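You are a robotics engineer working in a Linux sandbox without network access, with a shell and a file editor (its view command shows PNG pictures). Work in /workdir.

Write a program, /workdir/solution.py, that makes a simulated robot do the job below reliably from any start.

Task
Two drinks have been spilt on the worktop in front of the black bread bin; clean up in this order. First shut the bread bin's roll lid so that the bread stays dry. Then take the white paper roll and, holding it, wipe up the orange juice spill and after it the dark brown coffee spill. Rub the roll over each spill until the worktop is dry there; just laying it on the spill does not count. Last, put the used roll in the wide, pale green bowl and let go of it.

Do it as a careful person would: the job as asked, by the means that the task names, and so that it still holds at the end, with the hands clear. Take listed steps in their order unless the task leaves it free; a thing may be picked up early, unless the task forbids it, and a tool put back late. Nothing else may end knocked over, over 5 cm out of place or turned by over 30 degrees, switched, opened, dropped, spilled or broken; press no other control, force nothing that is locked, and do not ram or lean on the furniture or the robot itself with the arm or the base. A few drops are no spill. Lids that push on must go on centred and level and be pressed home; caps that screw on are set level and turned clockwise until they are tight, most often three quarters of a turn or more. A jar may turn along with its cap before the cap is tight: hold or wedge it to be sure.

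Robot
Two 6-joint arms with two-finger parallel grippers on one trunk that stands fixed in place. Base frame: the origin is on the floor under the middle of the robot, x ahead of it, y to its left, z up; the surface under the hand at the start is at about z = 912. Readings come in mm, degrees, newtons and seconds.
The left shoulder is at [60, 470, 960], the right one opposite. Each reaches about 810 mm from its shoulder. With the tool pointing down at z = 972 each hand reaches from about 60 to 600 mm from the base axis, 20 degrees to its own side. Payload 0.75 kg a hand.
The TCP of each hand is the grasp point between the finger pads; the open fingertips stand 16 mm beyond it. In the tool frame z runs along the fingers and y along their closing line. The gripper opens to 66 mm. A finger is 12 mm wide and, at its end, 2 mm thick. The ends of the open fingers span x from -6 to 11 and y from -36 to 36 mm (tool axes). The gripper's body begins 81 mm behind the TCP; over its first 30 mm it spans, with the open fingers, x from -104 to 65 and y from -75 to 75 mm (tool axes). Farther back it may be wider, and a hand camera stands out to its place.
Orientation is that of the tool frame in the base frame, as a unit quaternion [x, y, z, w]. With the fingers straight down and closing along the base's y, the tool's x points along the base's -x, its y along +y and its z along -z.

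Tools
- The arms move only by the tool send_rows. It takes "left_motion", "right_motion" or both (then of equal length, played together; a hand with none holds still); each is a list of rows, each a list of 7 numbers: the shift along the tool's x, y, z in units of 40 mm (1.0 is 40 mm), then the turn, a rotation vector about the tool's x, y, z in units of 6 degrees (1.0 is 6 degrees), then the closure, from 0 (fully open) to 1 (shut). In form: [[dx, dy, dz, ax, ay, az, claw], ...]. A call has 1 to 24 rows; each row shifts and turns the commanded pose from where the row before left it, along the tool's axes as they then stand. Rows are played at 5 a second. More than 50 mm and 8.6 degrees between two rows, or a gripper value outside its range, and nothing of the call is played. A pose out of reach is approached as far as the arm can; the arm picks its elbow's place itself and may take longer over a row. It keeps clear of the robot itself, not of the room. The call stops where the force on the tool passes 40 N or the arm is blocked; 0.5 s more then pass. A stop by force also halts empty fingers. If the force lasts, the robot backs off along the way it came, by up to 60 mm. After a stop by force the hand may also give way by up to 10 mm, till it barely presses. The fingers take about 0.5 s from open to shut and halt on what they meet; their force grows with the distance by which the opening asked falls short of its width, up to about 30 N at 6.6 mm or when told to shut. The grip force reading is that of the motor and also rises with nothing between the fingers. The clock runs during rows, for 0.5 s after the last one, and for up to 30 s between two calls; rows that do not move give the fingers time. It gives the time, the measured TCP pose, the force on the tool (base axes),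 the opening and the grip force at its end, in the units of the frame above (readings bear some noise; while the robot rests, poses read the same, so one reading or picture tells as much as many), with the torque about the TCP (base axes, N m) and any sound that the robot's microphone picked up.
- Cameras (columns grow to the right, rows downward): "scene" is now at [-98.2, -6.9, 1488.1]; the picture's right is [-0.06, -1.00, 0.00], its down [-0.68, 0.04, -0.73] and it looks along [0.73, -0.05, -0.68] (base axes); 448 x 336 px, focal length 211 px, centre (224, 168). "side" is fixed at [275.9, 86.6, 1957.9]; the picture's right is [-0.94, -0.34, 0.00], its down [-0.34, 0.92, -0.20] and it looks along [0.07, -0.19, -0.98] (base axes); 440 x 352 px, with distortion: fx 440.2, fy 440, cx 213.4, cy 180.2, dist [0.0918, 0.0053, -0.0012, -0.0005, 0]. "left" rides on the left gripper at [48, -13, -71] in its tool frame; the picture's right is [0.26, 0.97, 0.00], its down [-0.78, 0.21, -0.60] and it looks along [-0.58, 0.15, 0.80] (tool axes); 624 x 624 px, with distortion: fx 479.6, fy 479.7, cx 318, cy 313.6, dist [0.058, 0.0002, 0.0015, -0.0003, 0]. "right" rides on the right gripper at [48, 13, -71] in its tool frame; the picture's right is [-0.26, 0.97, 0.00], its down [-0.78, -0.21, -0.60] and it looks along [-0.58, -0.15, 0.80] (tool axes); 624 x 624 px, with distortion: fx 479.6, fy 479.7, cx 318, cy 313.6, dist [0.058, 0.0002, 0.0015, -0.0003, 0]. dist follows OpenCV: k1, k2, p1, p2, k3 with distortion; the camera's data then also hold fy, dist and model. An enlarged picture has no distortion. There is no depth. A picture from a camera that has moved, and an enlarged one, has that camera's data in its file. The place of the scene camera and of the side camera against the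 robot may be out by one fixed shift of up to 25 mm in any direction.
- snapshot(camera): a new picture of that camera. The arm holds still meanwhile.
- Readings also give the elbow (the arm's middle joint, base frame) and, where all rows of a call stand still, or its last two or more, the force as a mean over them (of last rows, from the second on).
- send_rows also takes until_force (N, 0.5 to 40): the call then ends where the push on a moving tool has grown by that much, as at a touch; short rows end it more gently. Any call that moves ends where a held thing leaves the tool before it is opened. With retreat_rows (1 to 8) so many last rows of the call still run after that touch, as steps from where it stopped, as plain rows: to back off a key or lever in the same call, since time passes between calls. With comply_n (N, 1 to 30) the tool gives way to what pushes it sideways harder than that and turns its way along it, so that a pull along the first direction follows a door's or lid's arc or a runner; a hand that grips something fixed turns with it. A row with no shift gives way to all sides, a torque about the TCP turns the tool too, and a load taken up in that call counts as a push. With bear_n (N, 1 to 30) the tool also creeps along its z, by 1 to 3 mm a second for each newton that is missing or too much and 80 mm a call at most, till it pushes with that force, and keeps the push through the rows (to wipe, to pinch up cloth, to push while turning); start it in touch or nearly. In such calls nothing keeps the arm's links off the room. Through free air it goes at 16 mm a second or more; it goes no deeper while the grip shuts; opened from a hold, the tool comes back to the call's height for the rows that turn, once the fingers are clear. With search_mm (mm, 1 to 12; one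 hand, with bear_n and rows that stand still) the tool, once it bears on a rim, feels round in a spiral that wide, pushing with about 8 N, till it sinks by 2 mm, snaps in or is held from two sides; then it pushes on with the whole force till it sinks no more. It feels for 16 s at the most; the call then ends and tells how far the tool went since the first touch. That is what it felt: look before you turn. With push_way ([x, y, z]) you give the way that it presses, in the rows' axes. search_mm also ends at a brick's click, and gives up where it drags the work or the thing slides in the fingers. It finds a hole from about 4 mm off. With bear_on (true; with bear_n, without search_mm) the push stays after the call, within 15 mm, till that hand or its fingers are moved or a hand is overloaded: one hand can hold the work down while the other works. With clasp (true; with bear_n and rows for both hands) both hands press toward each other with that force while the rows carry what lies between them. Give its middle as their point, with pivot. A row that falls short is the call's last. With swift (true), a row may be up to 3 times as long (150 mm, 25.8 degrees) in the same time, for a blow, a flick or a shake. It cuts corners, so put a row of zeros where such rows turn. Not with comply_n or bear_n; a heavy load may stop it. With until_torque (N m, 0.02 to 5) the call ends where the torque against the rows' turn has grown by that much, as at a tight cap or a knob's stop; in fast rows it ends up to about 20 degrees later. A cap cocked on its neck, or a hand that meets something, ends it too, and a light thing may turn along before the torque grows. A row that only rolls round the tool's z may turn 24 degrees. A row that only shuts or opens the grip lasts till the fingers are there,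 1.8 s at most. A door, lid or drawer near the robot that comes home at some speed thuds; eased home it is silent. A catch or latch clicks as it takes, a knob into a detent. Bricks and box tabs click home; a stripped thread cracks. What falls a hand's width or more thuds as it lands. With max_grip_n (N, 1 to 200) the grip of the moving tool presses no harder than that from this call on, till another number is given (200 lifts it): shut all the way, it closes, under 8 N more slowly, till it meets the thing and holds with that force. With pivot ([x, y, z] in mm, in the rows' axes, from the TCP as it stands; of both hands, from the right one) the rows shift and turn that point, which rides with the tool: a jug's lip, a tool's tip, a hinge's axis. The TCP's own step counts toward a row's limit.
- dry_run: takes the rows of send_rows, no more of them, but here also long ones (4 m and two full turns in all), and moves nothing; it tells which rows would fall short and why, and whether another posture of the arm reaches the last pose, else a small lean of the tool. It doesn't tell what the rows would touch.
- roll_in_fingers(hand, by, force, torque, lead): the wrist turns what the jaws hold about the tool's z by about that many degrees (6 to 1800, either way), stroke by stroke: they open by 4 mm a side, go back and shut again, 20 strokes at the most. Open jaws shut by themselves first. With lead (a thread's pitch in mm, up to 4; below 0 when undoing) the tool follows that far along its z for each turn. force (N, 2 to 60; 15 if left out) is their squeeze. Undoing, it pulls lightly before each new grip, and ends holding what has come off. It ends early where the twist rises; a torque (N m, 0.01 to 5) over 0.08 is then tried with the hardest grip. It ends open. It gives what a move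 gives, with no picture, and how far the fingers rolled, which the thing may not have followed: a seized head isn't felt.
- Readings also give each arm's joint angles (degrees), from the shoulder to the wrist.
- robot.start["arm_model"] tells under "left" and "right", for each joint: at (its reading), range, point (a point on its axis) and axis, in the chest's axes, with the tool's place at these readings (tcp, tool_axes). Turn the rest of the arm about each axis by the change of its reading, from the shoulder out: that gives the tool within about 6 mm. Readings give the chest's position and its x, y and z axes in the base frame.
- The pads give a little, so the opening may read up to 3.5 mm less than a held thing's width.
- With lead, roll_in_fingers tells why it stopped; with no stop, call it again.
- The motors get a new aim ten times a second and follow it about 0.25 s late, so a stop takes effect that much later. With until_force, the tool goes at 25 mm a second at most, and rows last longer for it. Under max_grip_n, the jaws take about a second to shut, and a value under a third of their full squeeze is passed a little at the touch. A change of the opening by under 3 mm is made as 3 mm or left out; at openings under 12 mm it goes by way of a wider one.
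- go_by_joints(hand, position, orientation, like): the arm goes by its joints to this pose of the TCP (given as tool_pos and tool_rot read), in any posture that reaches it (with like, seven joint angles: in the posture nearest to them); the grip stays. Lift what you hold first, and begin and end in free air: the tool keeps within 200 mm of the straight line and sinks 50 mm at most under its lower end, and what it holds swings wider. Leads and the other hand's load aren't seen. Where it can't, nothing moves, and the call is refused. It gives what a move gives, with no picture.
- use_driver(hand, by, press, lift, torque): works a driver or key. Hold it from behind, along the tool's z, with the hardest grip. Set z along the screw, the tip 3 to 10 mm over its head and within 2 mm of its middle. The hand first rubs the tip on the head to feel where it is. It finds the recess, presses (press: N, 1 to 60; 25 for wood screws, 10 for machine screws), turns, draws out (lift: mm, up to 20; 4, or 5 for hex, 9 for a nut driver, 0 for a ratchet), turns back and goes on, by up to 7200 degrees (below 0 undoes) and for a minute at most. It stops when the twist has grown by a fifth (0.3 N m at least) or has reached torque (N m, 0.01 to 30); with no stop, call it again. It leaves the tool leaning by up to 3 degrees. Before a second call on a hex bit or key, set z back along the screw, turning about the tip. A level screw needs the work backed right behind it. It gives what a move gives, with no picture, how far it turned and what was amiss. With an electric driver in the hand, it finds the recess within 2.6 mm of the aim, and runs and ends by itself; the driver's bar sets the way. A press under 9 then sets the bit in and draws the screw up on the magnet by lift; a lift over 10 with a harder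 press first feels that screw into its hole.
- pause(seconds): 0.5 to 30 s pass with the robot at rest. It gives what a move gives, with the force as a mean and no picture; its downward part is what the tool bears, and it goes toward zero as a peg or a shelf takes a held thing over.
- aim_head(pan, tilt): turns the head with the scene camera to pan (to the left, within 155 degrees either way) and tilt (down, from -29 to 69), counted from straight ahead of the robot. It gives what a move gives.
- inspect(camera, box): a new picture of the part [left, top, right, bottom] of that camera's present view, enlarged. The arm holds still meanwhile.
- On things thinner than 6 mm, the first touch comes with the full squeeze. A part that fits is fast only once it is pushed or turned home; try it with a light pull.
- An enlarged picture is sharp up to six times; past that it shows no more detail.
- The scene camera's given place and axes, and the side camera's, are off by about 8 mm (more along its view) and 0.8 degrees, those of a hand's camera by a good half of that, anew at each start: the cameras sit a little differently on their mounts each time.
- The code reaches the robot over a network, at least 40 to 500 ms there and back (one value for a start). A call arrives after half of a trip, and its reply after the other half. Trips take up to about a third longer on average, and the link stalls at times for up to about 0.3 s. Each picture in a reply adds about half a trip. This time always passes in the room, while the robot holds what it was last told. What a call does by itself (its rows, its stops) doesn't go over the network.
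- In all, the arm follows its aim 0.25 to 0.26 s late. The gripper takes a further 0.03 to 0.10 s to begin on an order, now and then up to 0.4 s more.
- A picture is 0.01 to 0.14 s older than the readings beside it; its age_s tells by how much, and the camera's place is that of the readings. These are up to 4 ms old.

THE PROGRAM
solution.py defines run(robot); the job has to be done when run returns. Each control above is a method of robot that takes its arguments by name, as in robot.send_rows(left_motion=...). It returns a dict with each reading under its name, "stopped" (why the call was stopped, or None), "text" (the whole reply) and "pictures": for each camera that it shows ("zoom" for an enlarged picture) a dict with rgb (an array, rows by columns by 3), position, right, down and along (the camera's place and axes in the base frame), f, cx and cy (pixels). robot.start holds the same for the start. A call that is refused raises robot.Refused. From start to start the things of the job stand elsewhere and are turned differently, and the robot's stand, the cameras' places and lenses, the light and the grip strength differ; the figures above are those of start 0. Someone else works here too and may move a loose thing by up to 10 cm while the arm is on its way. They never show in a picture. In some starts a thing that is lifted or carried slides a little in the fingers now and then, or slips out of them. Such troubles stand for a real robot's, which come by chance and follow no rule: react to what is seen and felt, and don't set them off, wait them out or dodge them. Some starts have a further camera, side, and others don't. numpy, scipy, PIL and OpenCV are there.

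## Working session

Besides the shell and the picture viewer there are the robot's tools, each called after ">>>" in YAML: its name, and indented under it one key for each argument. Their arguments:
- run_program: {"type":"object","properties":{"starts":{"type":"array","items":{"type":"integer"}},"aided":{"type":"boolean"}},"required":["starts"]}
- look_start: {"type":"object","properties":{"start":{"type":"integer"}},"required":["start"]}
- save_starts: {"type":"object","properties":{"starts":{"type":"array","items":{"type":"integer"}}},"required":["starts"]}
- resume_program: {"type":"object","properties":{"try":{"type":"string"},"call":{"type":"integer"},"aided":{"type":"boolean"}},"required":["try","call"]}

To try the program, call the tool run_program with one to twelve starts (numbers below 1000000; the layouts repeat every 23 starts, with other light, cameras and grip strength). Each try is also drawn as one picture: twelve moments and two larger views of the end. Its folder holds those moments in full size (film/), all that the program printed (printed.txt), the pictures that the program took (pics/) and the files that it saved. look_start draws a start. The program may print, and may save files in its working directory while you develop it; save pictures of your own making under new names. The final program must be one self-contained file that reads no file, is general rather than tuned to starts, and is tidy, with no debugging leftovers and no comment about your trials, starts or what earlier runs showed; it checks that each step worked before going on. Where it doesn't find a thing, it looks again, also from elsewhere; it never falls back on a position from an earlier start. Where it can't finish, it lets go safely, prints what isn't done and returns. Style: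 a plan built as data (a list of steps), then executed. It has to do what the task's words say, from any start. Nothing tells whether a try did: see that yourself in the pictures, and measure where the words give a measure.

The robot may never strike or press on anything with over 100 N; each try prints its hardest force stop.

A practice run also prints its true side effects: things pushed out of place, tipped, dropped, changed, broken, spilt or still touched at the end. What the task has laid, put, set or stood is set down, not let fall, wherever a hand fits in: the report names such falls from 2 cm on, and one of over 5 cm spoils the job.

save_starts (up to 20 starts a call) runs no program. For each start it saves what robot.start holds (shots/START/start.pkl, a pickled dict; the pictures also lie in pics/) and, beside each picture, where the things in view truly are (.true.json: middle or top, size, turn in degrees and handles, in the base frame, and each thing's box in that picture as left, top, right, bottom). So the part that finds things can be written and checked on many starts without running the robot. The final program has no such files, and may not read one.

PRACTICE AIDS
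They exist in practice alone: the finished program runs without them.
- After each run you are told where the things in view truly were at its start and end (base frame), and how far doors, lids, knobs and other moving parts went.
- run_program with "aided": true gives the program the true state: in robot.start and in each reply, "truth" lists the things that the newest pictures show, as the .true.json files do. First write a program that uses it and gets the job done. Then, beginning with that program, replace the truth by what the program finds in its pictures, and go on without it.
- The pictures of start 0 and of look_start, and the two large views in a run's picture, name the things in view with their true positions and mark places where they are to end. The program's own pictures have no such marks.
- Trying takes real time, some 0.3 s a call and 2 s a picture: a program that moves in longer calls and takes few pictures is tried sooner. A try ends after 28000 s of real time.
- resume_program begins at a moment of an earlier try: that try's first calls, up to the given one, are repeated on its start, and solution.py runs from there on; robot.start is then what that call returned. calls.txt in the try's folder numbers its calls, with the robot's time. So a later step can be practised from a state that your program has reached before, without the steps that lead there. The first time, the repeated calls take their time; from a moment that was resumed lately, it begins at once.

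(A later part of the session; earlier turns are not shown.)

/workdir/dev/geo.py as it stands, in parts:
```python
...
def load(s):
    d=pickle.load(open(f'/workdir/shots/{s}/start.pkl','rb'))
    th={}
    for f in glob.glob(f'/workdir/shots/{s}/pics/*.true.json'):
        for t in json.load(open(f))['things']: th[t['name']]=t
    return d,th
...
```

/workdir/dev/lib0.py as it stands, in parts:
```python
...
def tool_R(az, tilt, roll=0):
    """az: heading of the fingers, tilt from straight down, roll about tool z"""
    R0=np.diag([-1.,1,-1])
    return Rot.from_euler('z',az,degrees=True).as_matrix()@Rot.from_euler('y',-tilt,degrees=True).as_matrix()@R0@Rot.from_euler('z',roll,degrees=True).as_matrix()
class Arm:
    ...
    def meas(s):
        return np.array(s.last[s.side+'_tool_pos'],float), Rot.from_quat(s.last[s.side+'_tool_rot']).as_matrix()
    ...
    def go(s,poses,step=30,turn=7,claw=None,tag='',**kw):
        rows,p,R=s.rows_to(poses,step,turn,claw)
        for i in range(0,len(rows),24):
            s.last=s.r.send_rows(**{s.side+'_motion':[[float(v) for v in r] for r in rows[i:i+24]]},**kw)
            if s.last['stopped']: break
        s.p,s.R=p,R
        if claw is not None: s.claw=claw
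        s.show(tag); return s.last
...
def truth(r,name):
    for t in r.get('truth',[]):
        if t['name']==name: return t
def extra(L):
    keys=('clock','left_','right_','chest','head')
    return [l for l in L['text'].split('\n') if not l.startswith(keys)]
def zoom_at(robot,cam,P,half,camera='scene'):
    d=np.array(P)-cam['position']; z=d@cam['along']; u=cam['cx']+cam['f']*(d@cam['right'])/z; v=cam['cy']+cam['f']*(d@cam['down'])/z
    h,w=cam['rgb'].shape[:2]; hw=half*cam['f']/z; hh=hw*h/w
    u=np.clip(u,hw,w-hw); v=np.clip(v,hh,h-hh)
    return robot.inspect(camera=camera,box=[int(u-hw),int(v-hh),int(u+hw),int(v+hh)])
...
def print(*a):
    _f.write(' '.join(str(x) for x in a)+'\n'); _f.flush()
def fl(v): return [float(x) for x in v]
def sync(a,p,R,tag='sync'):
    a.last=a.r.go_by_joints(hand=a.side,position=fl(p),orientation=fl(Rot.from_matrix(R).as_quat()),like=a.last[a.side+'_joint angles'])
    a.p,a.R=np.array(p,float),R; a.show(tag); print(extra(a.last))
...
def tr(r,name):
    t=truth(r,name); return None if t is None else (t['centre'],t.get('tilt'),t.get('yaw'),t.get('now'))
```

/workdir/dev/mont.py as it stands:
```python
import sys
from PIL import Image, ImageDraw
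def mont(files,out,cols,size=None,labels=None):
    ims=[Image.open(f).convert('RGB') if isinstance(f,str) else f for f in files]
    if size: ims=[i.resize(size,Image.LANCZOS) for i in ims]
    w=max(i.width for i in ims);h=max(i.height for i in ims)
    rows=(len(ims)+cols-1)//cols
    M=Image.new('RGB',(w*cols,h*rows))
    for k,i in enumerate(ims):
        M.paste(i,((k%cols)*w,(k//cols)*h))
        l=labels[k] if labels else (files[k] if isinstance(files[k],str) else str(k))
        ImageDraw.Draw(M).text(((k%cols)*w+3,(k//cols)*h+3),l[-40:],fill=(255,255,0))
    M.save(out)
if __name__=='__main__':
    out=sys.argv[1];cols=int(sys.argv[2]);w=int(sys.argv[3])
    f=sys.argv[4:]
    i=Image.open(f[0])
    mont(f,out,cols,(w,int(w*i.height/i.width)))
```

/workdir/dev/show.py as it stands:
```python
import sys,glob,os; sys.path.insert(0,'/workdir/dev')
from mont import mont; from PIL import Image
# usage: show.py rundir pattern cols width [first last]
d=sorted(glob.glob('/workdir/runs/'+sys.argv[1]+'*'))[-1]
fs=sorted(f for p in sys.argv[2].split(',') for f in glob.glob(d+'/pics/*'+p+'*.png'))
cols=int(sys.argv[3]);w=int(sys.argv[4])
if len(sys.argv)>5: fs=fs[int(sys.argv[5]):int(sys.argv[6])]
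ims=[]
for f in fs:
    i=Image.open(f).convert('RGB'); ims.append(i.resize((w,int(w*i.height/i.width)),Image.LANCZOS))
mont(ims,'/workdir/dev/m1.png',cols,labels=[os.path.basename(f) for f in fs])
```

```bash
cd /workdir; grep -v '^\["right joints allow[^,]*,[^,]*\]$' runs/008_start1/log.txt | cut -c1-200; python3 dev/show.py 008 left,zoom 5 370 1 20
```

```text
sync t 62.2 cmd [ 520. -380. 1060.] err [-1.2 -1.7 -2. ] rot err [-0.   0.4  0.1] F [0.4, -1.4, 5.2] gap 30.2 33.3 J [6.4, 0.3, 0.0, 96.8, 13.8, 50.7, -24.4]  pics []
[]
left t 65.4 cmd [ 470.  130. 1130.] err [ 0.8  2.8 -2.4] rot err [ 1.  -0.   0.4] F [-20.7, 13.8, -15.3] gap 65.9 0.1 J [33.0, 28.2, 0.0, 39.6, 17.2, 94.8, -42.6]  pics []
 t 66.9 cmd [ 520. -380. 1025.] err [-1.6 -0.8 -3.1] rot err [-0.   0.6 -0. ] F [0.9, -0.3, 4.4] gap 30.1 32.8 J [6.6, 1.5, 0.0, 102.3, 15.0, 44.2, -26.3]  pics []
bear t 69.5 cmd [ 520. -380. 1025.] err [  0.6  -1.3 -13.5] rot err [ 0.2 -0.1 -0.5] F [1.2, -0.8, 4.5] gap 30.5 32.7 J [6.5, 2.0, 0.0, 104.1, 16.0, 41.2, -27.0]  pics []
start ([508.0, -360.0, 964.0], 2, -36.0, None) ([390.0, -170.0, 935.0], 0, 0.0, None) tcp-roll [ 12.6 -21.3  47.5]
juice t 77.7 cmd [ 545.9 -273.5 1025. ] err [ -0.5  -3.3 -17.4] rot err [ 1.1 -0.9 -0.9] F [-13.7, -7.5, 8.6] gap 30.5 33.6 J [20.8, 10.7, 0.0, 93.8, 3.9, 39.4, -5.4]  pics []
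juice ([531.0, -252.0, 962.0], 1, -34.0, None) ([390.0, -170.0, 935.0], 0, 0.0, None) tcp-roll [ 14.4 -24.8  45.6]
juice2 t 83.5 cmd [ 459.4 -346.  1025. ] err [  2.2   2.1 -16.5] rot err [ 0.6  0.4 -0.7] F [13.9, 4.0, 7.8] gap 30.2 32.7 J [14.5, -6.9, 0.0, 114.9, 10.1, 38.1, -15.7]  pics []
juice2 ([449.0, -322.0, 962.0], 0, -36.0, None) ([390.0, -170.0, 935.0], 0, 0.0, None) tcp-roll [ 12.6 -21.9  46.5]
coffee t 94.0 cmd [ 529.4  -84.9 1025. ] err [  6.8  -7.9 -17.4] rot err [ 1.2 -1.4 -1.1] F [-6.0, -13.1, 8.4] gap 30.1 32.4 J [41.7, 28.0, 0.0, 67.6, -13.4, 49.6, 23.4]  pics []
coffee ([520.0, -65.0, 962.0], 1, -34.0, None) ([390.0, -170.0, 935.0], 0, 0.0, None) tcp-roll [ 16.2 -27.8  45.6]
coffee2 t 101.8 cmd [ 583. -221. 1025.] err [  0.2   4.9 -16.6] rot err [ 0.3  0.9 -0.4] F [17.1, 10.8, 7.8] gap 30.2 32.9 J [26.0, 23.0, 0.0, 74.6, -0.3, 48.2, 1.6]  pics []
coffee2 ([570.0, -191.0, 962.0], 0, -37.0, None) ([390.0, -170.0, 935.0], 0, 0.0, None) tcp-roll [ 13.2 -25.1  46.4]
up t 107.2 cmd [ 503. -421. 1175.] err [  6.6   1.7 -23.8] rot err [-0.2  2.   0. ] F [16.0, 0.8, 5.2] gap 30.0 32.7 J [0.5, -0.4, 0.0, 79.3, 14.4, 71.3, -25.3]  pics []
end ([498.0, -401.0, 1102.0], 1, -39.0, None) ([390.0, -170.0, 935.0], 0, 0.0, None) tcp-roll [ 11.6 -18.3  49.2]
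```

View /workdir/dev/m1.png

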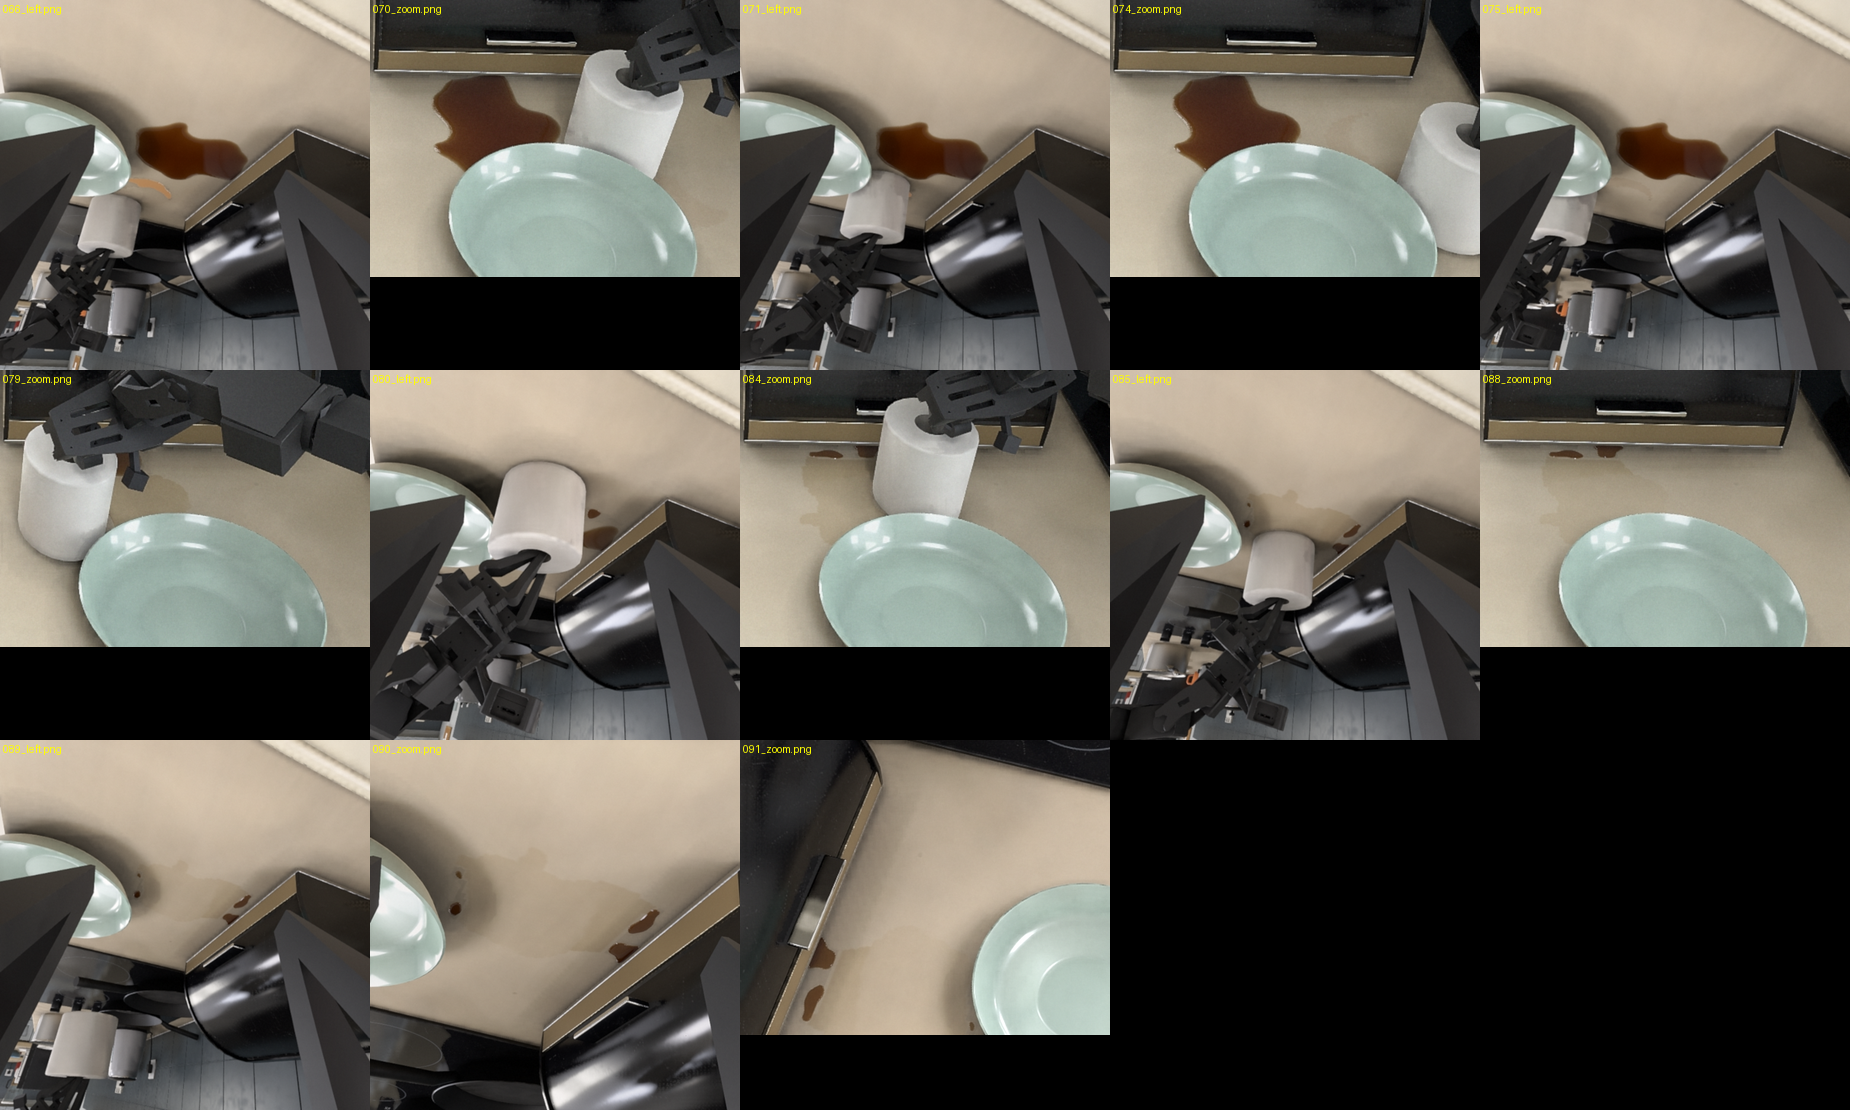

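```bash
cd /workdir; tail -1 runs/008_start1/calls.txt; cat > dev/e7.py <<'E'
def run(robot):
    a=Arm(robot); a.claw=1; sc=pickle.load(open('/workdir/shots/1/start.pkl','rb'))['pictures']['scene']
    R=tool_R(25,35,0); down=fl(R.T@[0,0,-1])
    sync(a,[520,-380,1100],R)
    off=np.array([13.,-23.,0])
    def at(x,y): return np.array([x+off[0],y+off[1],a.p[2]])
    def look(tag):
        r=zoom_at(robot,sc,[620,-130,912],130); t=tr(r,'toilet roll'); print(tag,t,tr(r,'pasta bowl'),tr(r,'bread bin'),'tcp-roll',a.meas()[0]-t[0])
    def rub(pts,tag,step=8):
        r=a.go([(at(*p),R) for p in pts],step=step,tag=tag,bear_n=3,push_way=down); print(extra(r))
    a.go([([580,-300,1100],R),([580,-300,1025],R)],step=15)
    a.go([(a.p,R)]*10,tag='bear',bear_n=3,push_way=down); look('start')
    rub([(570,-200),(565,-70),(585,-70),(585,-200),(550,-170),(535,-90),(550,-170),(570,-280)],'film'); look('film')
    rub([(585,-200),(585,-140)],'go')
    for x in (592,596,600,604):
        rub([(x,-140)]*4,'x%d'%x,step=2); r=robot.inspect(camera='side',box=[80,130,180,210]); print(tr(r,'toilet roll'))
    rub([(600,-150),(600,-125),(604,-105),(612,-85),(612,-70),(612,-85),(604,-105),(600,-125),(598,-160)],'along',step=4)
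    rub([(570,-280)],'away'); look('along'); robot.inspect(camera='left',box=[150,100,500,450]); robot.inspect(camera='side',box=[80,130,180,210])
    arc=lambda r,angs:[(390+r*np.cos(np.radians(t)),-170+r*np.sin(np.radians(t))) for t in angs]
    rub(arc(159,[-20,-10,0,10,20,30,40,30,20,10,0])+[(570,-280)],'rim',step=5); look('rim'); robot.inspect(camera='left',box=[150,100,500,450])
E
cat dev/lib0.py dev/e7.py > solution.py
```

```text
72 107.9 s inspect
```

>>> resume_program:
  try: "008_start1"
  call: 72
  aided: true

```text
start 1: the program ran to its end; ended at 186 s after 31 calls; force stops 0; side effects: toilet roll4 is still touched; picture: runs/009_start1/film.png
truly, at the start (base frame, mm): bread bin roll middle [822.0, -175.0, 1076.0], turned to 48.0 degrees (shut 0.0, open 68.0); toilet roll middle [410.0, 20.0, 962.0], turned -6.0 degrees; pasta bowl4 top [390.0, -170.0, 919.0], turned 0.0 degrees; checked tea towel middle [418.0, 390.0, 982.0], its own corners [[427.0, 264.0, 931.0], [443.0, 476.0, 920.0], [399.0, 515.0, 969.0], [411.0, 284.0, 941.0]], 25% lying open; pasta bowl middle [390.0, -170.0, 935.0], turned 0.0 degrees; food tub middle [535.0, 463.0, 978.0], turned 0.0 degrees; food tub middle [535.0, 465.0, 961.0], turned 0.0 degrees; glass middle [588.0, 303.0, 978.0], turned 0.0 degrees; dish rack middle [627.0, 395.0, 976.0], turned 0.0 degrees; washing machine power button middle [299.0, -289.0, 776.0], slid to -0.0 (shut 0.0, open 2.0); washing machine program dial middle [291.0, -66.0, 776.0], turned to -0.0 degrees (shut 0.0, open 315.0); washing machine start button middle [299.0, -344.0, 776.0], slid to -0.0 (shut 0.0, open 2.0); mixing bowl middle [700.0, 467.0, 983.0], turned 0.0 degrees
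truly, at the end (base frame, mm): bread bin roll middle [720.0, -175.0, 1037.0], turned to -0.0 degrees (shut 0.0, open 68.0); toilet roll middle [567.0, -272.0, 962.0], turned -37.0 degrees; pasta bowl4 top [389.0, -171.0, 919.0], turned -1.0 degrees; pasta bowl middle [389.0, -171.0, 935.0], turned -1.0 degrees; glass middle [588.0, 303.0, 978.0], turned 0.0 degrees; bread bin middle [789.0, -175.0, 1005.0], turned -90.0 degrees; large frying pan middle [642.0, -530.0, 954.0], turned 154.0 degrees; checked tea towel middle [418.0, 390.0, 982.0], its own corners [[427.0, 264.0, 931.0], [443.0, 476.0, 920.0], [399.0, 515.0, 969.0], [411.0, 284.0, 941.0]], 25% lying open; bowl middle [700.0, 322.0, 964.0], turned 0.0 degrees; dish rack middle [627.0, 395.0, 976.0], turned 0.0 degrees; washing machine soap drawer middle [382.0, 102.0, 770.0], slid to 0.0 (shut 0.0, open 200.0); food tub middle [535.0, 463.0, 978.0], turned 0.0 degrees; food tub middle [535.0, 465.0, 961.0], turned 0.0 degrees; mixing bowl middle [700.0, 467.0, 983.0], turned 0.0 degrees; oven function knob middle [318.0, -550.0, 788.0], turned to 0.0 degrees (shut 0.0, open 270.0); washing machine program dial middle [291.0, -66.0, 776.0], turned to -0.0 degrees (shut 0.0, open 315.0)
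truly, parts that move: bread bin roll turns from 0 (shut) to 68 (open) degrees: 48 at the start, -0 to 48 on the way, -0 at the end; washing machine power button slides from 0 (shut) to 2 (open) mm: -0 at the start, -0 to -0 on the way, -0 at the end; washing machine program dial turns from 0 (shut) to 315 (open) degrees: -0 at the start, -0 to -0 on the way, -0 at the end; washing machine start button slides from 0 (shut) to 2 (open) mm: -0 at the start, -0 to -0 on the way, -0 at the end; oven function knob turns from 0 (shut) to 270 (open) degrees: 0 at the start, 0 to 0 on the way, 0 at the end; oven temperature knob turns from 0 (shut) to 260 (open) degrees: 0 at the start, 0 to 0 on the way, 0 at the end; right wall socket switch turns from -7 (shut) to 7 (open) degrees: 7 at the start, 7 to 7 on the way, 7 at the end; washing machine soap drawer slides from 0 (shut) to 200 (open) mm: 0 at the start, 0 to 0 on the way, 0 at the end
```

```bash
cd /workdir; grep -v '^\["right joints allow[^,]*,[^,]*\]$' runs/009_start1/log.txt | cut -c1-200; python3 dev/show.py 009 left,zoom 4 450 1 20
```

```text
sync t 109.1 cmd [ 520. -380. 1100.] err [-1.  -0.9 -2.2] rot err [-0.   0.5  0.1] F [1.1, -0.7, 6.1] gap 30.0 33.3 J [6.5, -0.1, 0.0, 89.7, 12.5, 58.0, -22.2]  pics []
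[]
 t 112.1 cmd [ 580. -300. 1025.] err [-0.9 -1.9 -3.9] rot err [-0.2  0.5 -0.1] F [2.4, 1.4, 4.6] gap 30.0 32.9 J [16.1, 15.5, 0.0, 83.5, 6.8, 47.2, -12.0]  pics []
bear t 114.7 cmd [ 580. -300. 1025.] err [  1.3  -2.2 -13.9] rot err [ 0.3 -0.1 -0.6] F [1.3, -1.1, 6.7] gap 30.4 33.1 J [16.0, 15.8, 0.0, 85.3, 7.3, 44.2, -12.1]  pics []
start ([569.0, -278.0, 963.0], 2, -37.0, None) ([390.0, -170.0, 935.0], 0, 0.0, None) ([789.0, -175.0, 1005.0], 0, -90.0, None) tcp-roll [ 12.3 -24.2  48.1]
film t 135.2 cmd [ 583. -303. 1025.] err [ -0.7   7.2 -16.4] rot err [ 0.7  0.9 -0.4] F [15.3, 6.4, 7.9] gap 30.2 32.9 J [16.5, 16.9, 0.0, 84.0, 7.6, 45.4, -11.6]  pics []
film ([569.0, -272.0, 962.0], 1, -38.0, None) ([390.0, -170.0, 935.0], 0, 0.0, None) ([789.0, -175.0, 1005.0], 0, -90.0, None) tcp-roll [ 13.3 -23.8  46.6]
go t 139.8 cmd [ 598. -163. 1025.] err [  1.8  -7.6 -17.1] rot err [ 0.9 -1.4 -1. ] F [-12.6, -12.3, 7.7] gap 30.4 33.6 J [30.1, 29.6, 0.0, 64.9, -4.5, 49.2, 7.9]  pics []
x592 t 141.9 cmd [ 605. -163. 1025.] err [ -1.   -2.5 -17.7] rot err [ 1.4 -1.  -1. ] F [-7.1, -5.4, 12.8] gap 30.7 33.6 J [30.2, 31.0, 0.0, 62.6, -4.0, 50.1, 8.1]  pics []
([588.0, -138.0, 961.0], 1, -35.0, None)
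x596 t 143.7 cmd [ 609. -163. 1025.] err [ -1.9  -0.5 -17.6] rot err [ 1.3 -1.1 -0.8] F [-14.0, -8.3, 8.2] gap 31.4 33.3 J [30.2, 32.0, 0.0, 60.9, -3.8, 50.9, 7.7]  pics []
([591.0, -136.0, 961.0], 1, -34.0, None)
x600 t 145.5 cmd [ 613. -163. 1025.] err [ -2.8   1.4 -17.6] rot err [ 1.4 -1.1 -0.5] F [-9.3, -5.9, 10.5] gap 31.4 33.2 J [30.1, 32.7, 0.0, 59.7, -3.5, 51.2, 7.2]  pics []
([594.0, -134.0, 961.0], 1, -34.0, None)
x604 t 147.3 cmd [ 617. -163. 1025.] err [ -4.9   5.2 -17.2] rot err [ 1.3 -1.1  0.1] F [-6.6, -1.5, 13.7] gap 30.2 33.3 J [30.3, 33.6, 0.0, 58.1, -3.2, 51.9, 6.6]  pics []
([597.0, -132.0, 962.0], 0, -35.0, None)
along t 159.6 cmd [ 611. -183. 1025.] err [ -3.    7.7 -16.4] rot err [ 0.1  1.2 -0.1] F [18.3, 14.0, 9.6] gap 30.2 32.8 J [28.8, 32.4, 0.0, 58.9, -2.0, 54.9, 4.7]  pics []
away t 163.4 cmd [ 583. -303. 1025.] err [ -1.1   5.3 -15.5] rot err [ 0.6  1.3 -0.5] F [16.3, 7.6, 7.5] gap 30.4 33.4 J [16.3, 16.9, 0.0, 83.6, 7.5, 46.1, -11.5]  pics []
along ([570.0, -273.0, 962.0], 1, -38.0, None) ([390.0, -170.0, 935.0], 0, 0.0, None) ([789.0, -175.0, 1005.0], 0, -90.0, None) tcp-roll [ 11.9 -24.7  47.5]
rim t 185.7 cmd [ 583. -303. 1025.] err [ -3.1   7.4 -15.9] rot err [ 0.5  0.9 -0.1] F [14.2, 7.6, 7.5] gap 30.2 32.9 J [16.6, 16.5, 0.0, 84.4, 7.6, 45.4, -11.9]  pics []
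rim ([567.0, -272.0, 962.0], 0, -37.0, None) ([389.0, -171.0, 935.0], 0, -1.0, None) ([789.0, -175.0, 1005.0], 0, -90.0, None) tcp-roll [ 12.9 -23.6  47.1]
```

View /workdir/dev/m1.png

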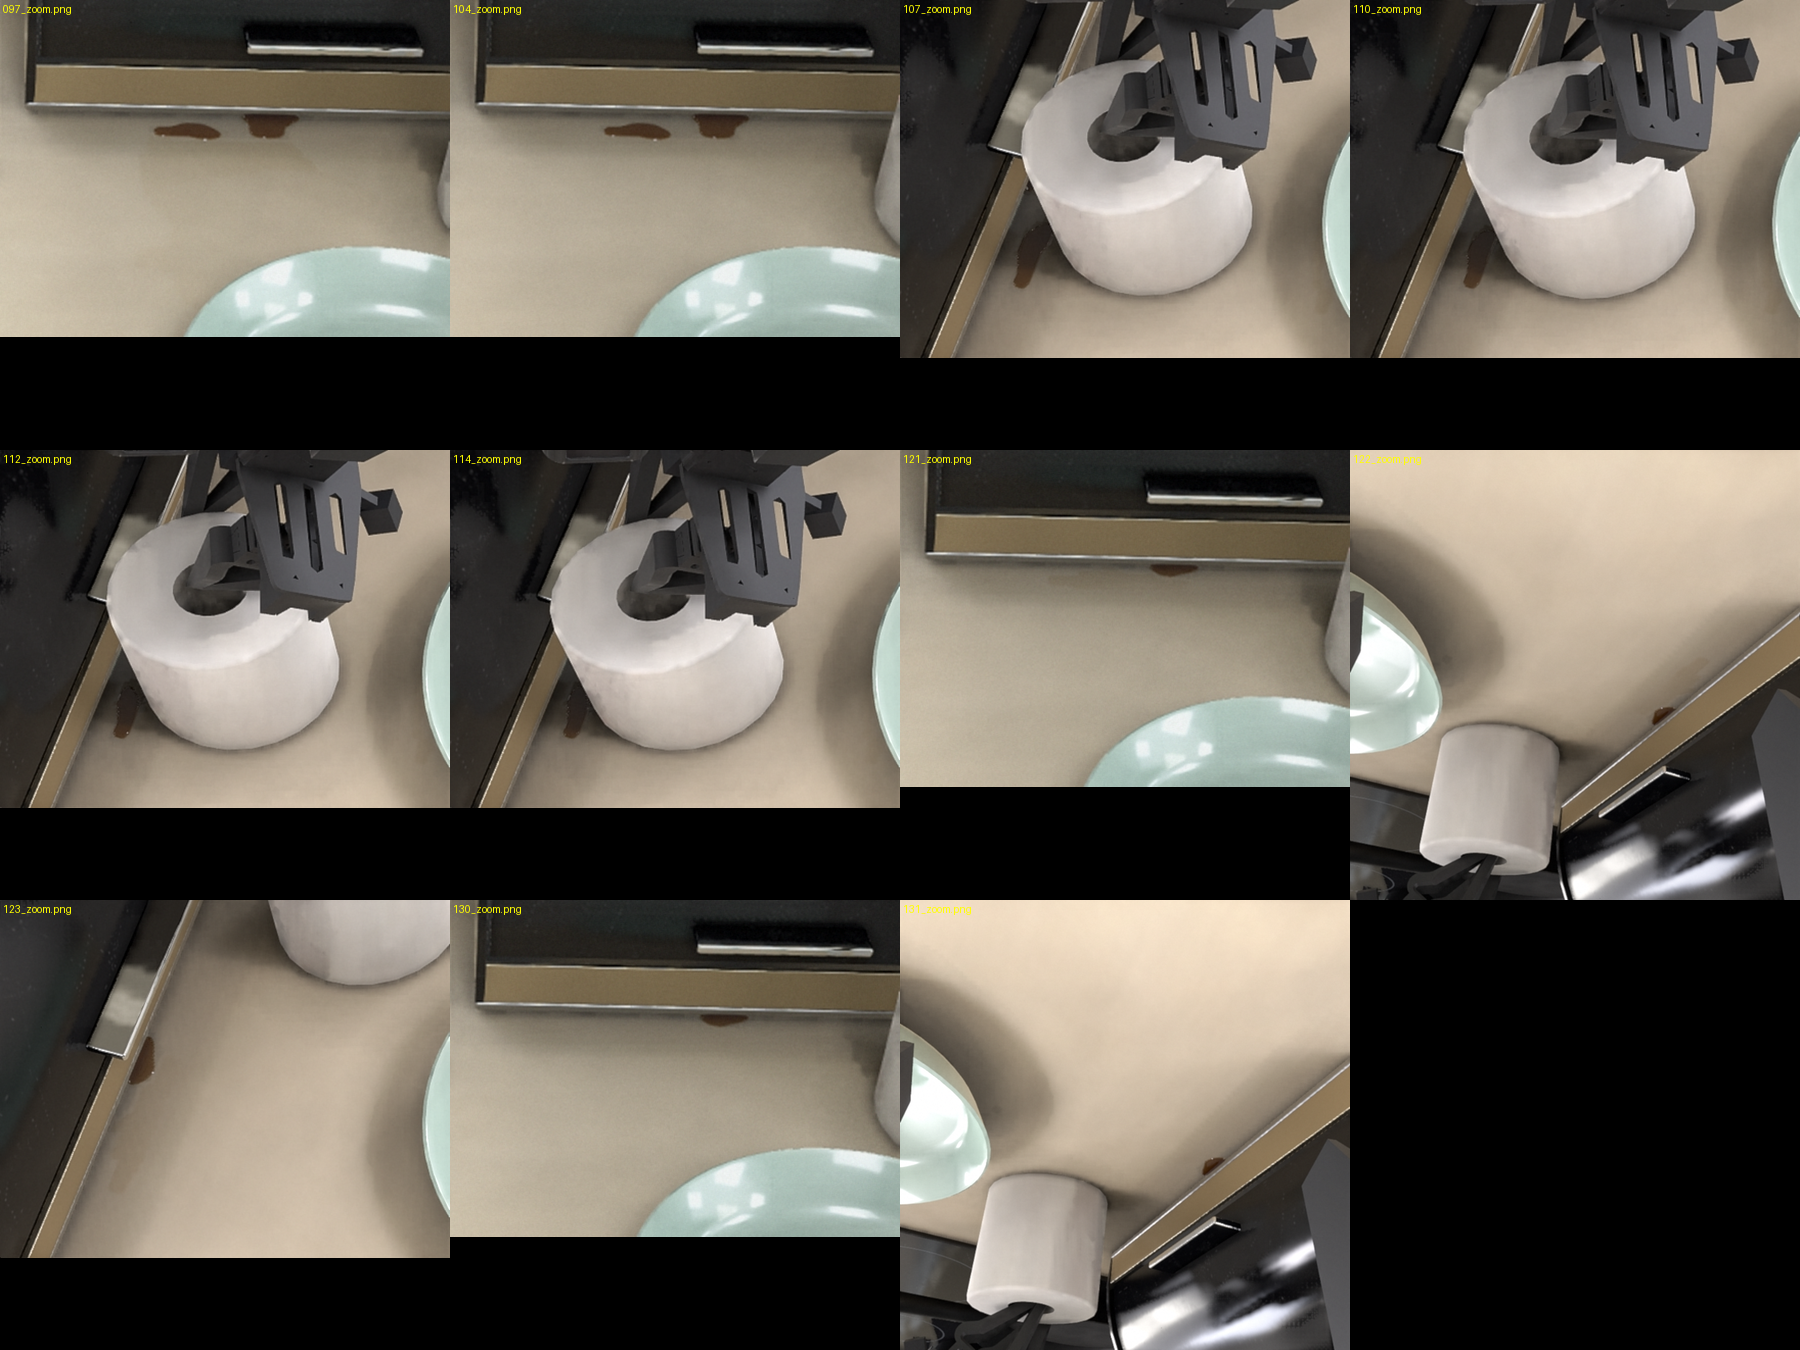

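```bash
cd /workdir; tail -1 runs/009_start1/calls.txt; cat > dev/e8.py <<'E'
def run(robot):
    a=Arm(robot); a.claw=1; sc=pickle.load(open('/workdir/shots/1/start.pkl','rb'))['pictures']['scene']
    R=tool_R(25,35,0); down=fl(R.T@[0,0,-1]); a.R=R; a.p=np.array([583.,-303,1025])
    off=np.array([13.,-23.,0])
    def at(x,y): return np.array([x+off[0],y+off[1],a.p[2]])
    def look(tag):
        r=zoom_at(robot,sc,[640,-130,912],130); t=tr(r,'toilet roll'); print(tag,t,tr(r,'pasta bowl'),tr(r,'bread bin'),'tcp-roll',a.meas()[0]-t[0])
    def rub(pts,tag,step=8):
        r=a.go([(at(*p),R) for p in pts],step=step,tag=tag,bear_n=3,push_way=down); print(extra(r))
    rub([(585,-200),(595,-140)],'go')
    for x in (604,609,614,619):
        rub([(x,-140)]*4,'x%d'%x,step=2); r=robot.inspect(camera='side',box=[80,130,180,210]); print(tr(r,'toilet roll'))
    rub([(612,-160),(612,-130),(612,-150)],'along',step=4)
    rub([(570,-280)],'away'); look('along')
    rub([(585,-200),(600,-80),(615,-80)],'left')
    for x,y in ((620,-80),(625,-85),(625,-100),(622,-115)):
        rub([(x,y)]*4,'x%d'%x,step=2); r=robot.inspect(camera='side',box=[80,130,180,210]); print(tr(r,'toilet roll'))
    rub([(590,-110),(570,-280)],'away'); look('along');robot.inspect(camera='left',box=[250,200,450,400])
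E
cat dev/lib0.py dev/e8.py > solution.py
```

```text
103 186.0 s inspect
```

>>> resume_program:
  try: "009_start1"
  call: 103
  aided: true

```text
start 1: the program ran to its end; ended at 232 s after 26 calls; force stops 0; side effects: toilet roll4 is still touched; picture: runs/010_start1/film.png
truly, at the start (base frame, mm): bread bin roll middle [822.0, -175.0, 1076.0], turned to 48.0 degrees (shut 0.0, open 68.0); toilet roll middle [410.0, 20.0, 962.0], turned -6.0 degrees; pasta bowl4 top [390.0, -170.0, 919.0], turned 0.0 degrees; checked tea towel middle [418.0, 390.0, 982.0], its own corners [[427.0, 264.0, 931.0], [443.0, 476.0, 920.0], [399.0, 515.0, 969.0], [411.0, 284.0, 941.0]], 25% lying open; pasta bowl middle [390.0, -170.0, 935.0], turned 0.0 degrees; food tub middle [535.0, 463.0, 978.0], turned 0.0 degrees; food tub middle [535.0, 465.0, 961.0], turned 0.0 degrees; glass middle [588.0, 303.0, 978.0], turned 0.0 degrees; dish rack middle [627.0, 395.0, 976.0], turned 0.0 degrees; washing machine power button middle [299.0, -289.0, 776.0], slid to -0.0 (shut 0.0, open 2.0); washing machine program dial middle [291.0, -66.0, 776.0], turned to -0.0 degrees (shut 0.0, open 315.0); washing machine start button middle [299.0, -344.0, 776.0], slid to -0.0 (shut 0.0, open 2.0); mixing bowl middle [700.0, 467.0, 983.0], turned 0.0 degrees
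truly, at the end (base frame, mm): bread bin roll middle [728.0, -171.0, 1037.0], turned to -0.0 degrees (shut 0.0, open 68.0); toilet roll middle [567.0, -273.0, 962.0], turned -36.0 degrees; pasta bowl4 top [389.0, -171.0, 919.0], turned -1.0 degrees; pasta bowl middle [389.0, -171.0, 935.0], turned -1.0 degrees; glass middle [588.0, 303.0, 978.0], turned 0.0 degrees; bread bin middle [797.0, -173.0, 1005.0], turned -91.0 degrees; large frying pan middle [642.0, -530.0, 954.0], turned 154.0 degrees; checked tea towel middle [418.0, 390.0, 982.0], its own corners [[427.0, 264.0, 931.0], [443.0, 476.0, 920.0], [399.0, 515.0, 969.0], [411.0, 284.0, 941.0]], 25% lying open; bowl middle [700.0, 322.0, 964.0], turned 0.0 degrees; dish rack middle [627.0, 395.0, 976.0], turned 0.0 degrees; washing machine soap drawer middle [382.0, 102.0, 770.0], slid to 0.0 (shut 0.0, open 200.0); food tub middle [535.0, 463.0, 978.0], turned 0.0 degrees; food tub middle [535.0, 465.0, 961.0], turned 0.0 degrees; mixing bowl middle [700.0, 467.0, 983.0], turned 0.0 degrees; oven function knob middle [318.0, -550.0, 788.0], turned to 0.0 degrees (shut 0.0, open 270.0); washing machine program dial middle [291.0, -66.0, 776.0], turned to -0.0 degrees (shut 0.0, open 315.0)
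truly, parts that move: bread bin roll turns from 0 (shut) to 68 (open) degrees: 48 at the start, -0 to 48 on the way, -0 at the end; washing machine power button slides from 0 (shut) to 2 (open) mm: -0 at the start, -0 to -0 on the way, -0 at the end; washing machine program dial turns from 0 (shut) to 315 (open) degrees: -0 at the start, -0 to -0 on the way, -0 at the end; washing machine start button slides from 0 (shut) to 2 (open) mm: -0 at the start, -0 to -0 on the way, -0 at the end; washing machine soap drawer slides from 0 (shut) to 200 (open) mm: 0 at the start, 0 to 0 on the way, 0 at the end; oven function knob turns from 0 (shut) to 270 (open) degrees: 0 at the start, 0 to 0 on the way, 0 at the end; right wall socket switch turns from -7 (shut) to 7 (open) degrees: 7 at the start, 7 to 7 on the way, 7 at the end; left wall socket switch turns from -7 (shut) to 7 (open) degrees: 7 at the start, 7 to 7 on the way, 7 at the end
```

```bash
cd /workdir; grep -v '^\["right joints allow[^,]*,[^,]*\]$' runs/010_start1/log.txt | cut -c1-150; python3 dev/show.py 010 left,zoom 4 450 1 20
```

```text
go t 190.5 cmd [ 608. -163. 1025.] err [ -0.7  -5.8 -17. ] rot err [ 1.  -1.2 -0.8] F [-14.6, -12.4, 7.8] gap 30.7 32.8 J [29.8, 31.3, 0.0, 61.8, -3.9
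x604 t 192.8 cmd [ 617. -163. 1025.] err [ -5.2   1.7 -17.2] rot err [ 1.2 -1.2 -0.3] F [-13.7, -6.6, 9.8] gap 30.4 32.8 J [30.1, 33.1, 0.0, 58.9, -3.
([597.0, -135.0, 962.0], 0, -35.0, None)
x609 t 194.8 cmd [ 622. -163. 1025.] err [ -8.3   4.5 -17.4] rot err [ 1.2 -0.9  0.2] F [-9.1, -3.3, 14.7] gap 30.2 33.6 J [30.1, 34.1, 0.0, 57.2, -3.
([600.0, -133.0, 962.0], 1, -37.0, None)
x614 t 196.8 cmd [ 627. -163. 1025.] err [ -9.2   9.1 -16.3] rot err [ 1.4 -1.2  0.7] F [0.1, 4.8, 20.1] gap 30.2 32.7 J [30.2, 35.4, 0.0, 54.8, -2.6,
([603.0, -128.0, 962.0], 1, -35.0, None)
x619 t 198.8 cmd [ 632. -163. 1025.] err [-10.8  11.6 -16.2] rot err [ 1.3 -1.2  1. ] F [-5.5, 2.9, 21.9] gap 30.4 33.1 J [30.2, 36.5, 0.0, 52.7, -2.4
([606.0, -126.0, 962.0], 1, -34.0, None)
along t 203.4 cmd [ 625. -173. 1025.] err [ -5.3  13.6 -17. ] rot err [ 1.9 -0.8 -0.1] F [14.9, 14.6, 14.4] gap 30.5 33.1 J [29.5, 35.1, 0.0, 55.4, -2
away t 207.6 cmd [ 583. -303. 1025.] err [ -2.2   6.2 -15.9] rot err [ 0.6  0.6 -0.2] F [14.4, 6.2, 9.9] gap 30.2 32.5 J [16.4, 16.5, 0.0, 84.6, 7.7, 
along ([568.0, -273.0, 962.0], 0, -36.0, None) ([389.0, -171.0, 935.0], 0, -1.0, None) ([797.0, -173.0, 1005.0], 0, -91.0, None) tcp-roll [ 12.8 -23.8
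left t 214.9 cmd [ 628. -103. 1025.] err [ -4.9   1.1 -18.5] rot err [ 2.  -1.2 -0.8] F [-21.4, -14.9, 8.0] gap 30.7 33.3 J [34.7, 45.8, 0.0, 36.6, -6
x620 t 216.7 cmd [ 633. -103. 1025.] err [ -4.9   2.6 -18.3] rot err [ 2.6 -1.7 -0.7] F [-16.8, -10.1, 11.2] gap 31.1 32.9 J [34.5, 47.1, 0.0, 34.3, -
([611.0, -71.0, 961.0], 3, -32.0, None)
x625 t 218.9 cmd [ 638. -108. 1025.] err [ -7.4   7.3 -18.4] rot err [ 2.7 -1.6 -0.4] F [-11.3, -3.5, 14.1] gap 31.5 32.4 J [34.2, 47.8, 0.0, 33.0, -5
([613.0, -72.0, 961.0], 2, -32.0, None)
x625 t 221.9 cmd [ 638. -123. 1025.] err [ -7.9  10.4 -16.5] rot err [ 1.2 -0.8  0.6] F [-14.4, -5.6, 1.6] gap 30.2 33.0 J [33.2, 46.8, 0.0, 34.0, -4.
([615.0, -87.0, 962.0], 0, -35.0, None)
x622 t 225.0 cmd [ 635. -138. 1025.] err [ -4.9   9.3 -16.9] rot err [ 0.8 -0.   0.5] F [1.5, 4.1, 5.6] gap 30.2 33.2 J [31.9, 44.0, 0.0, 39.0, -3.6, 
([615.0, -103.0, 962.0], 0, -35.0, None)
away t 231.8 cmd [ 583. -303. 1025.] err [ -2.6   6.8 -16.4] rot err [ 0.6  0.7 -0.2] F [15.5, 7.0, 8.2] gap 30.2 32.7 J [16.5, 16.5, 0.0, 84.7, 7.6, 
along ([567.0, -273.0, 962.0], 0, -36.0, None) ([389.0, -171.0, 935.0], 0, -1.0, None) ([797.0, -173.0, 1005.0], 0, -91.0, None) tcp-roll [ 13.4 -23.2
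```

View /workdir/dev/m1.png

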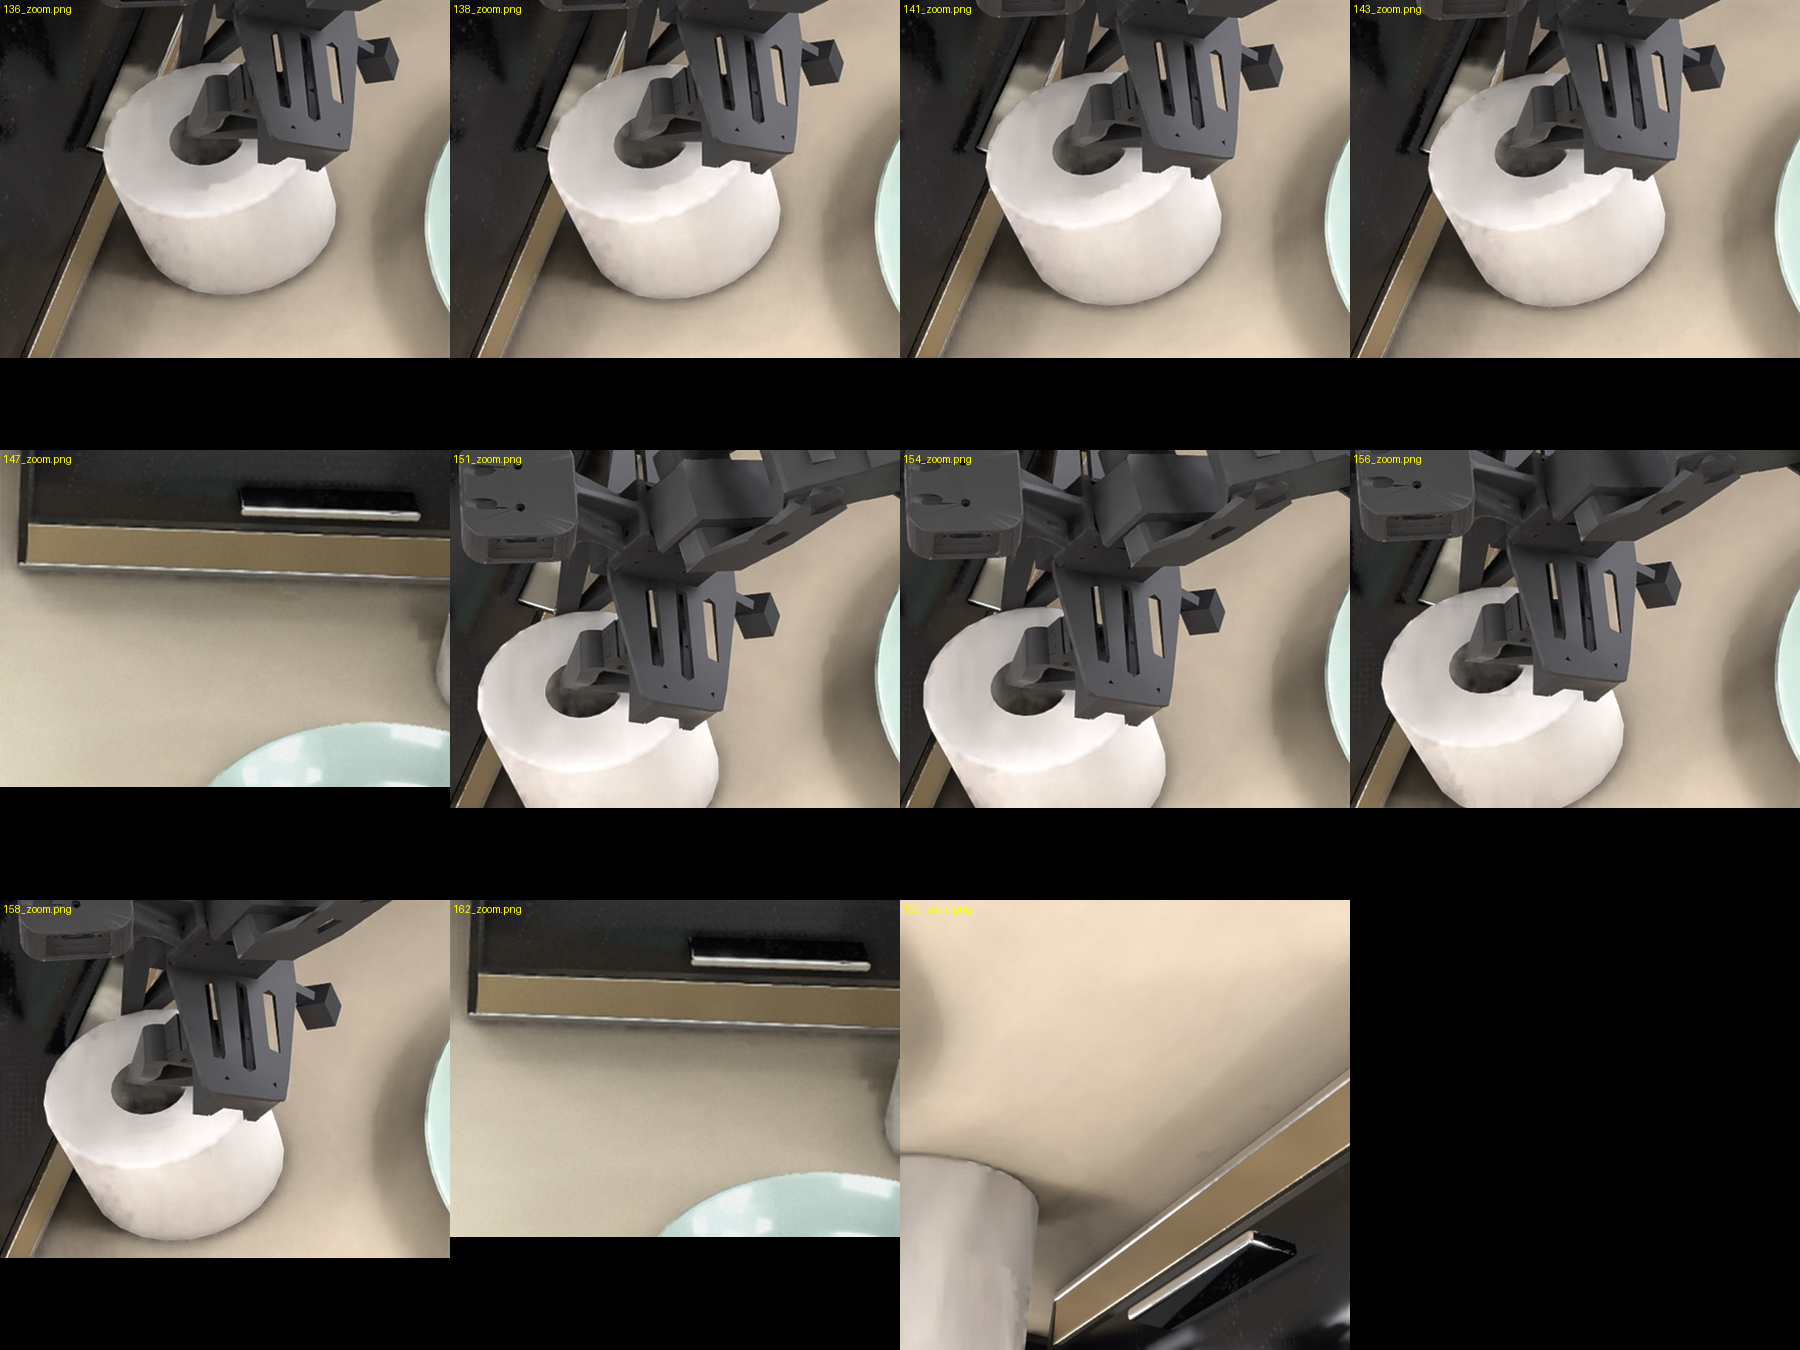

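```bash
cd /workdir; cat > dev/e9.py <<'E'
def run(robot):
    a=Arm(robot); D={}
    def keep(tag,r,cam='zoom'):
        D[tag]=dict(pic=r['pictures'][cam],truth=r.get('truth'),p=a.meas()[0],R=a.meas()[1],gap=a.last['right_finger_gap']); return r
    def snap(tag): return keep(tag,robot.snapshot(camera='right'),'right')
    lid=truth(robot.start,'bread bin roll'); piv=np.array(lid['pivot']); h=np.array(lid['handles'][0])
    bowl=np.array(truth(robot.start,'pasta bowl')['centre'])
    keep('start',robot.start,'right')
    a.go([([300,-470,1190],tool_R(0,20,0))],tag='park')
    robot.aim_head(pan=-12,tilt=45)
    r=keep('wide',robot.snapshot(camera='scene'),'scene'); sc=r['pictures']['scene']
    keep('over',zoom_at(robot,sc,bowl+[110,40,0],330))
    keep('bin',zoom_at(robot,sc,h+[-30,0,-90],220))
    R=tool_R(18,62,0)
    def tcp(ang,rad,R=R): 
        return piv+[-rad*np.cos(np.radians(ang)),-10,rad*np.sin(np.radians(ang))]-R@[2.5,0,16]
    a.go([(tcp(58,170)-R[:,2]*130,R)],tag='pre'); snap('h130')
    a.go([(tcp(64,175)-R[:,2]*35,R)],tag='pre',claw=1); snap('h35')
    a.go([(tcp(68,175),R),(tcp(68,150),R)],tag='pre3',step=6); snap('h0')
    for ang in (58,48,38,28,20,12):
        r=a.go([(tcp(ang,153),R)],step=5,tag='arc%d'%ang); print(extra(r),tr(robot.snapshot(camera='right'),'bread bin roll') if ang in (48,28) else '')
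        if r['stopped']: break
    a.go([(a.p+[-40,0,20],R),(a.p+[-80,0,120],R),([300,-470,1190],tool_R(0,20,0))],tag='away',claw=0)
    r=keep('shut',zoom_at(robot,sc,h+[-30,0,-90],220)); print(tr(r,'bread bin roll'),tr(r,'bread bin'))
    roll=np.array(truth(r,'toilet roll')['centre'])+[0,0,50]
    keep('roll',zoom_at(robot,sc,roll-[0,0,40],150))
    az=np.degrees(np.arctan2(roll[1]+470,roll[0]-60))-10; R=tool_R(az,35,0)
    fin=roll-R@[2.5,33,16-23]
    for back in (120,50):
        a.go([(fin-R[:,2]*back,R)],tag='pre',step=25); r=snap('r%d'%back); print(tr(r,'toilet roll'))
    pickle.dump(D,open('data.pkl','wb'))
E
cat dev/lib0.py dev/e9.py > solution.py
```

```text
(no output)
```

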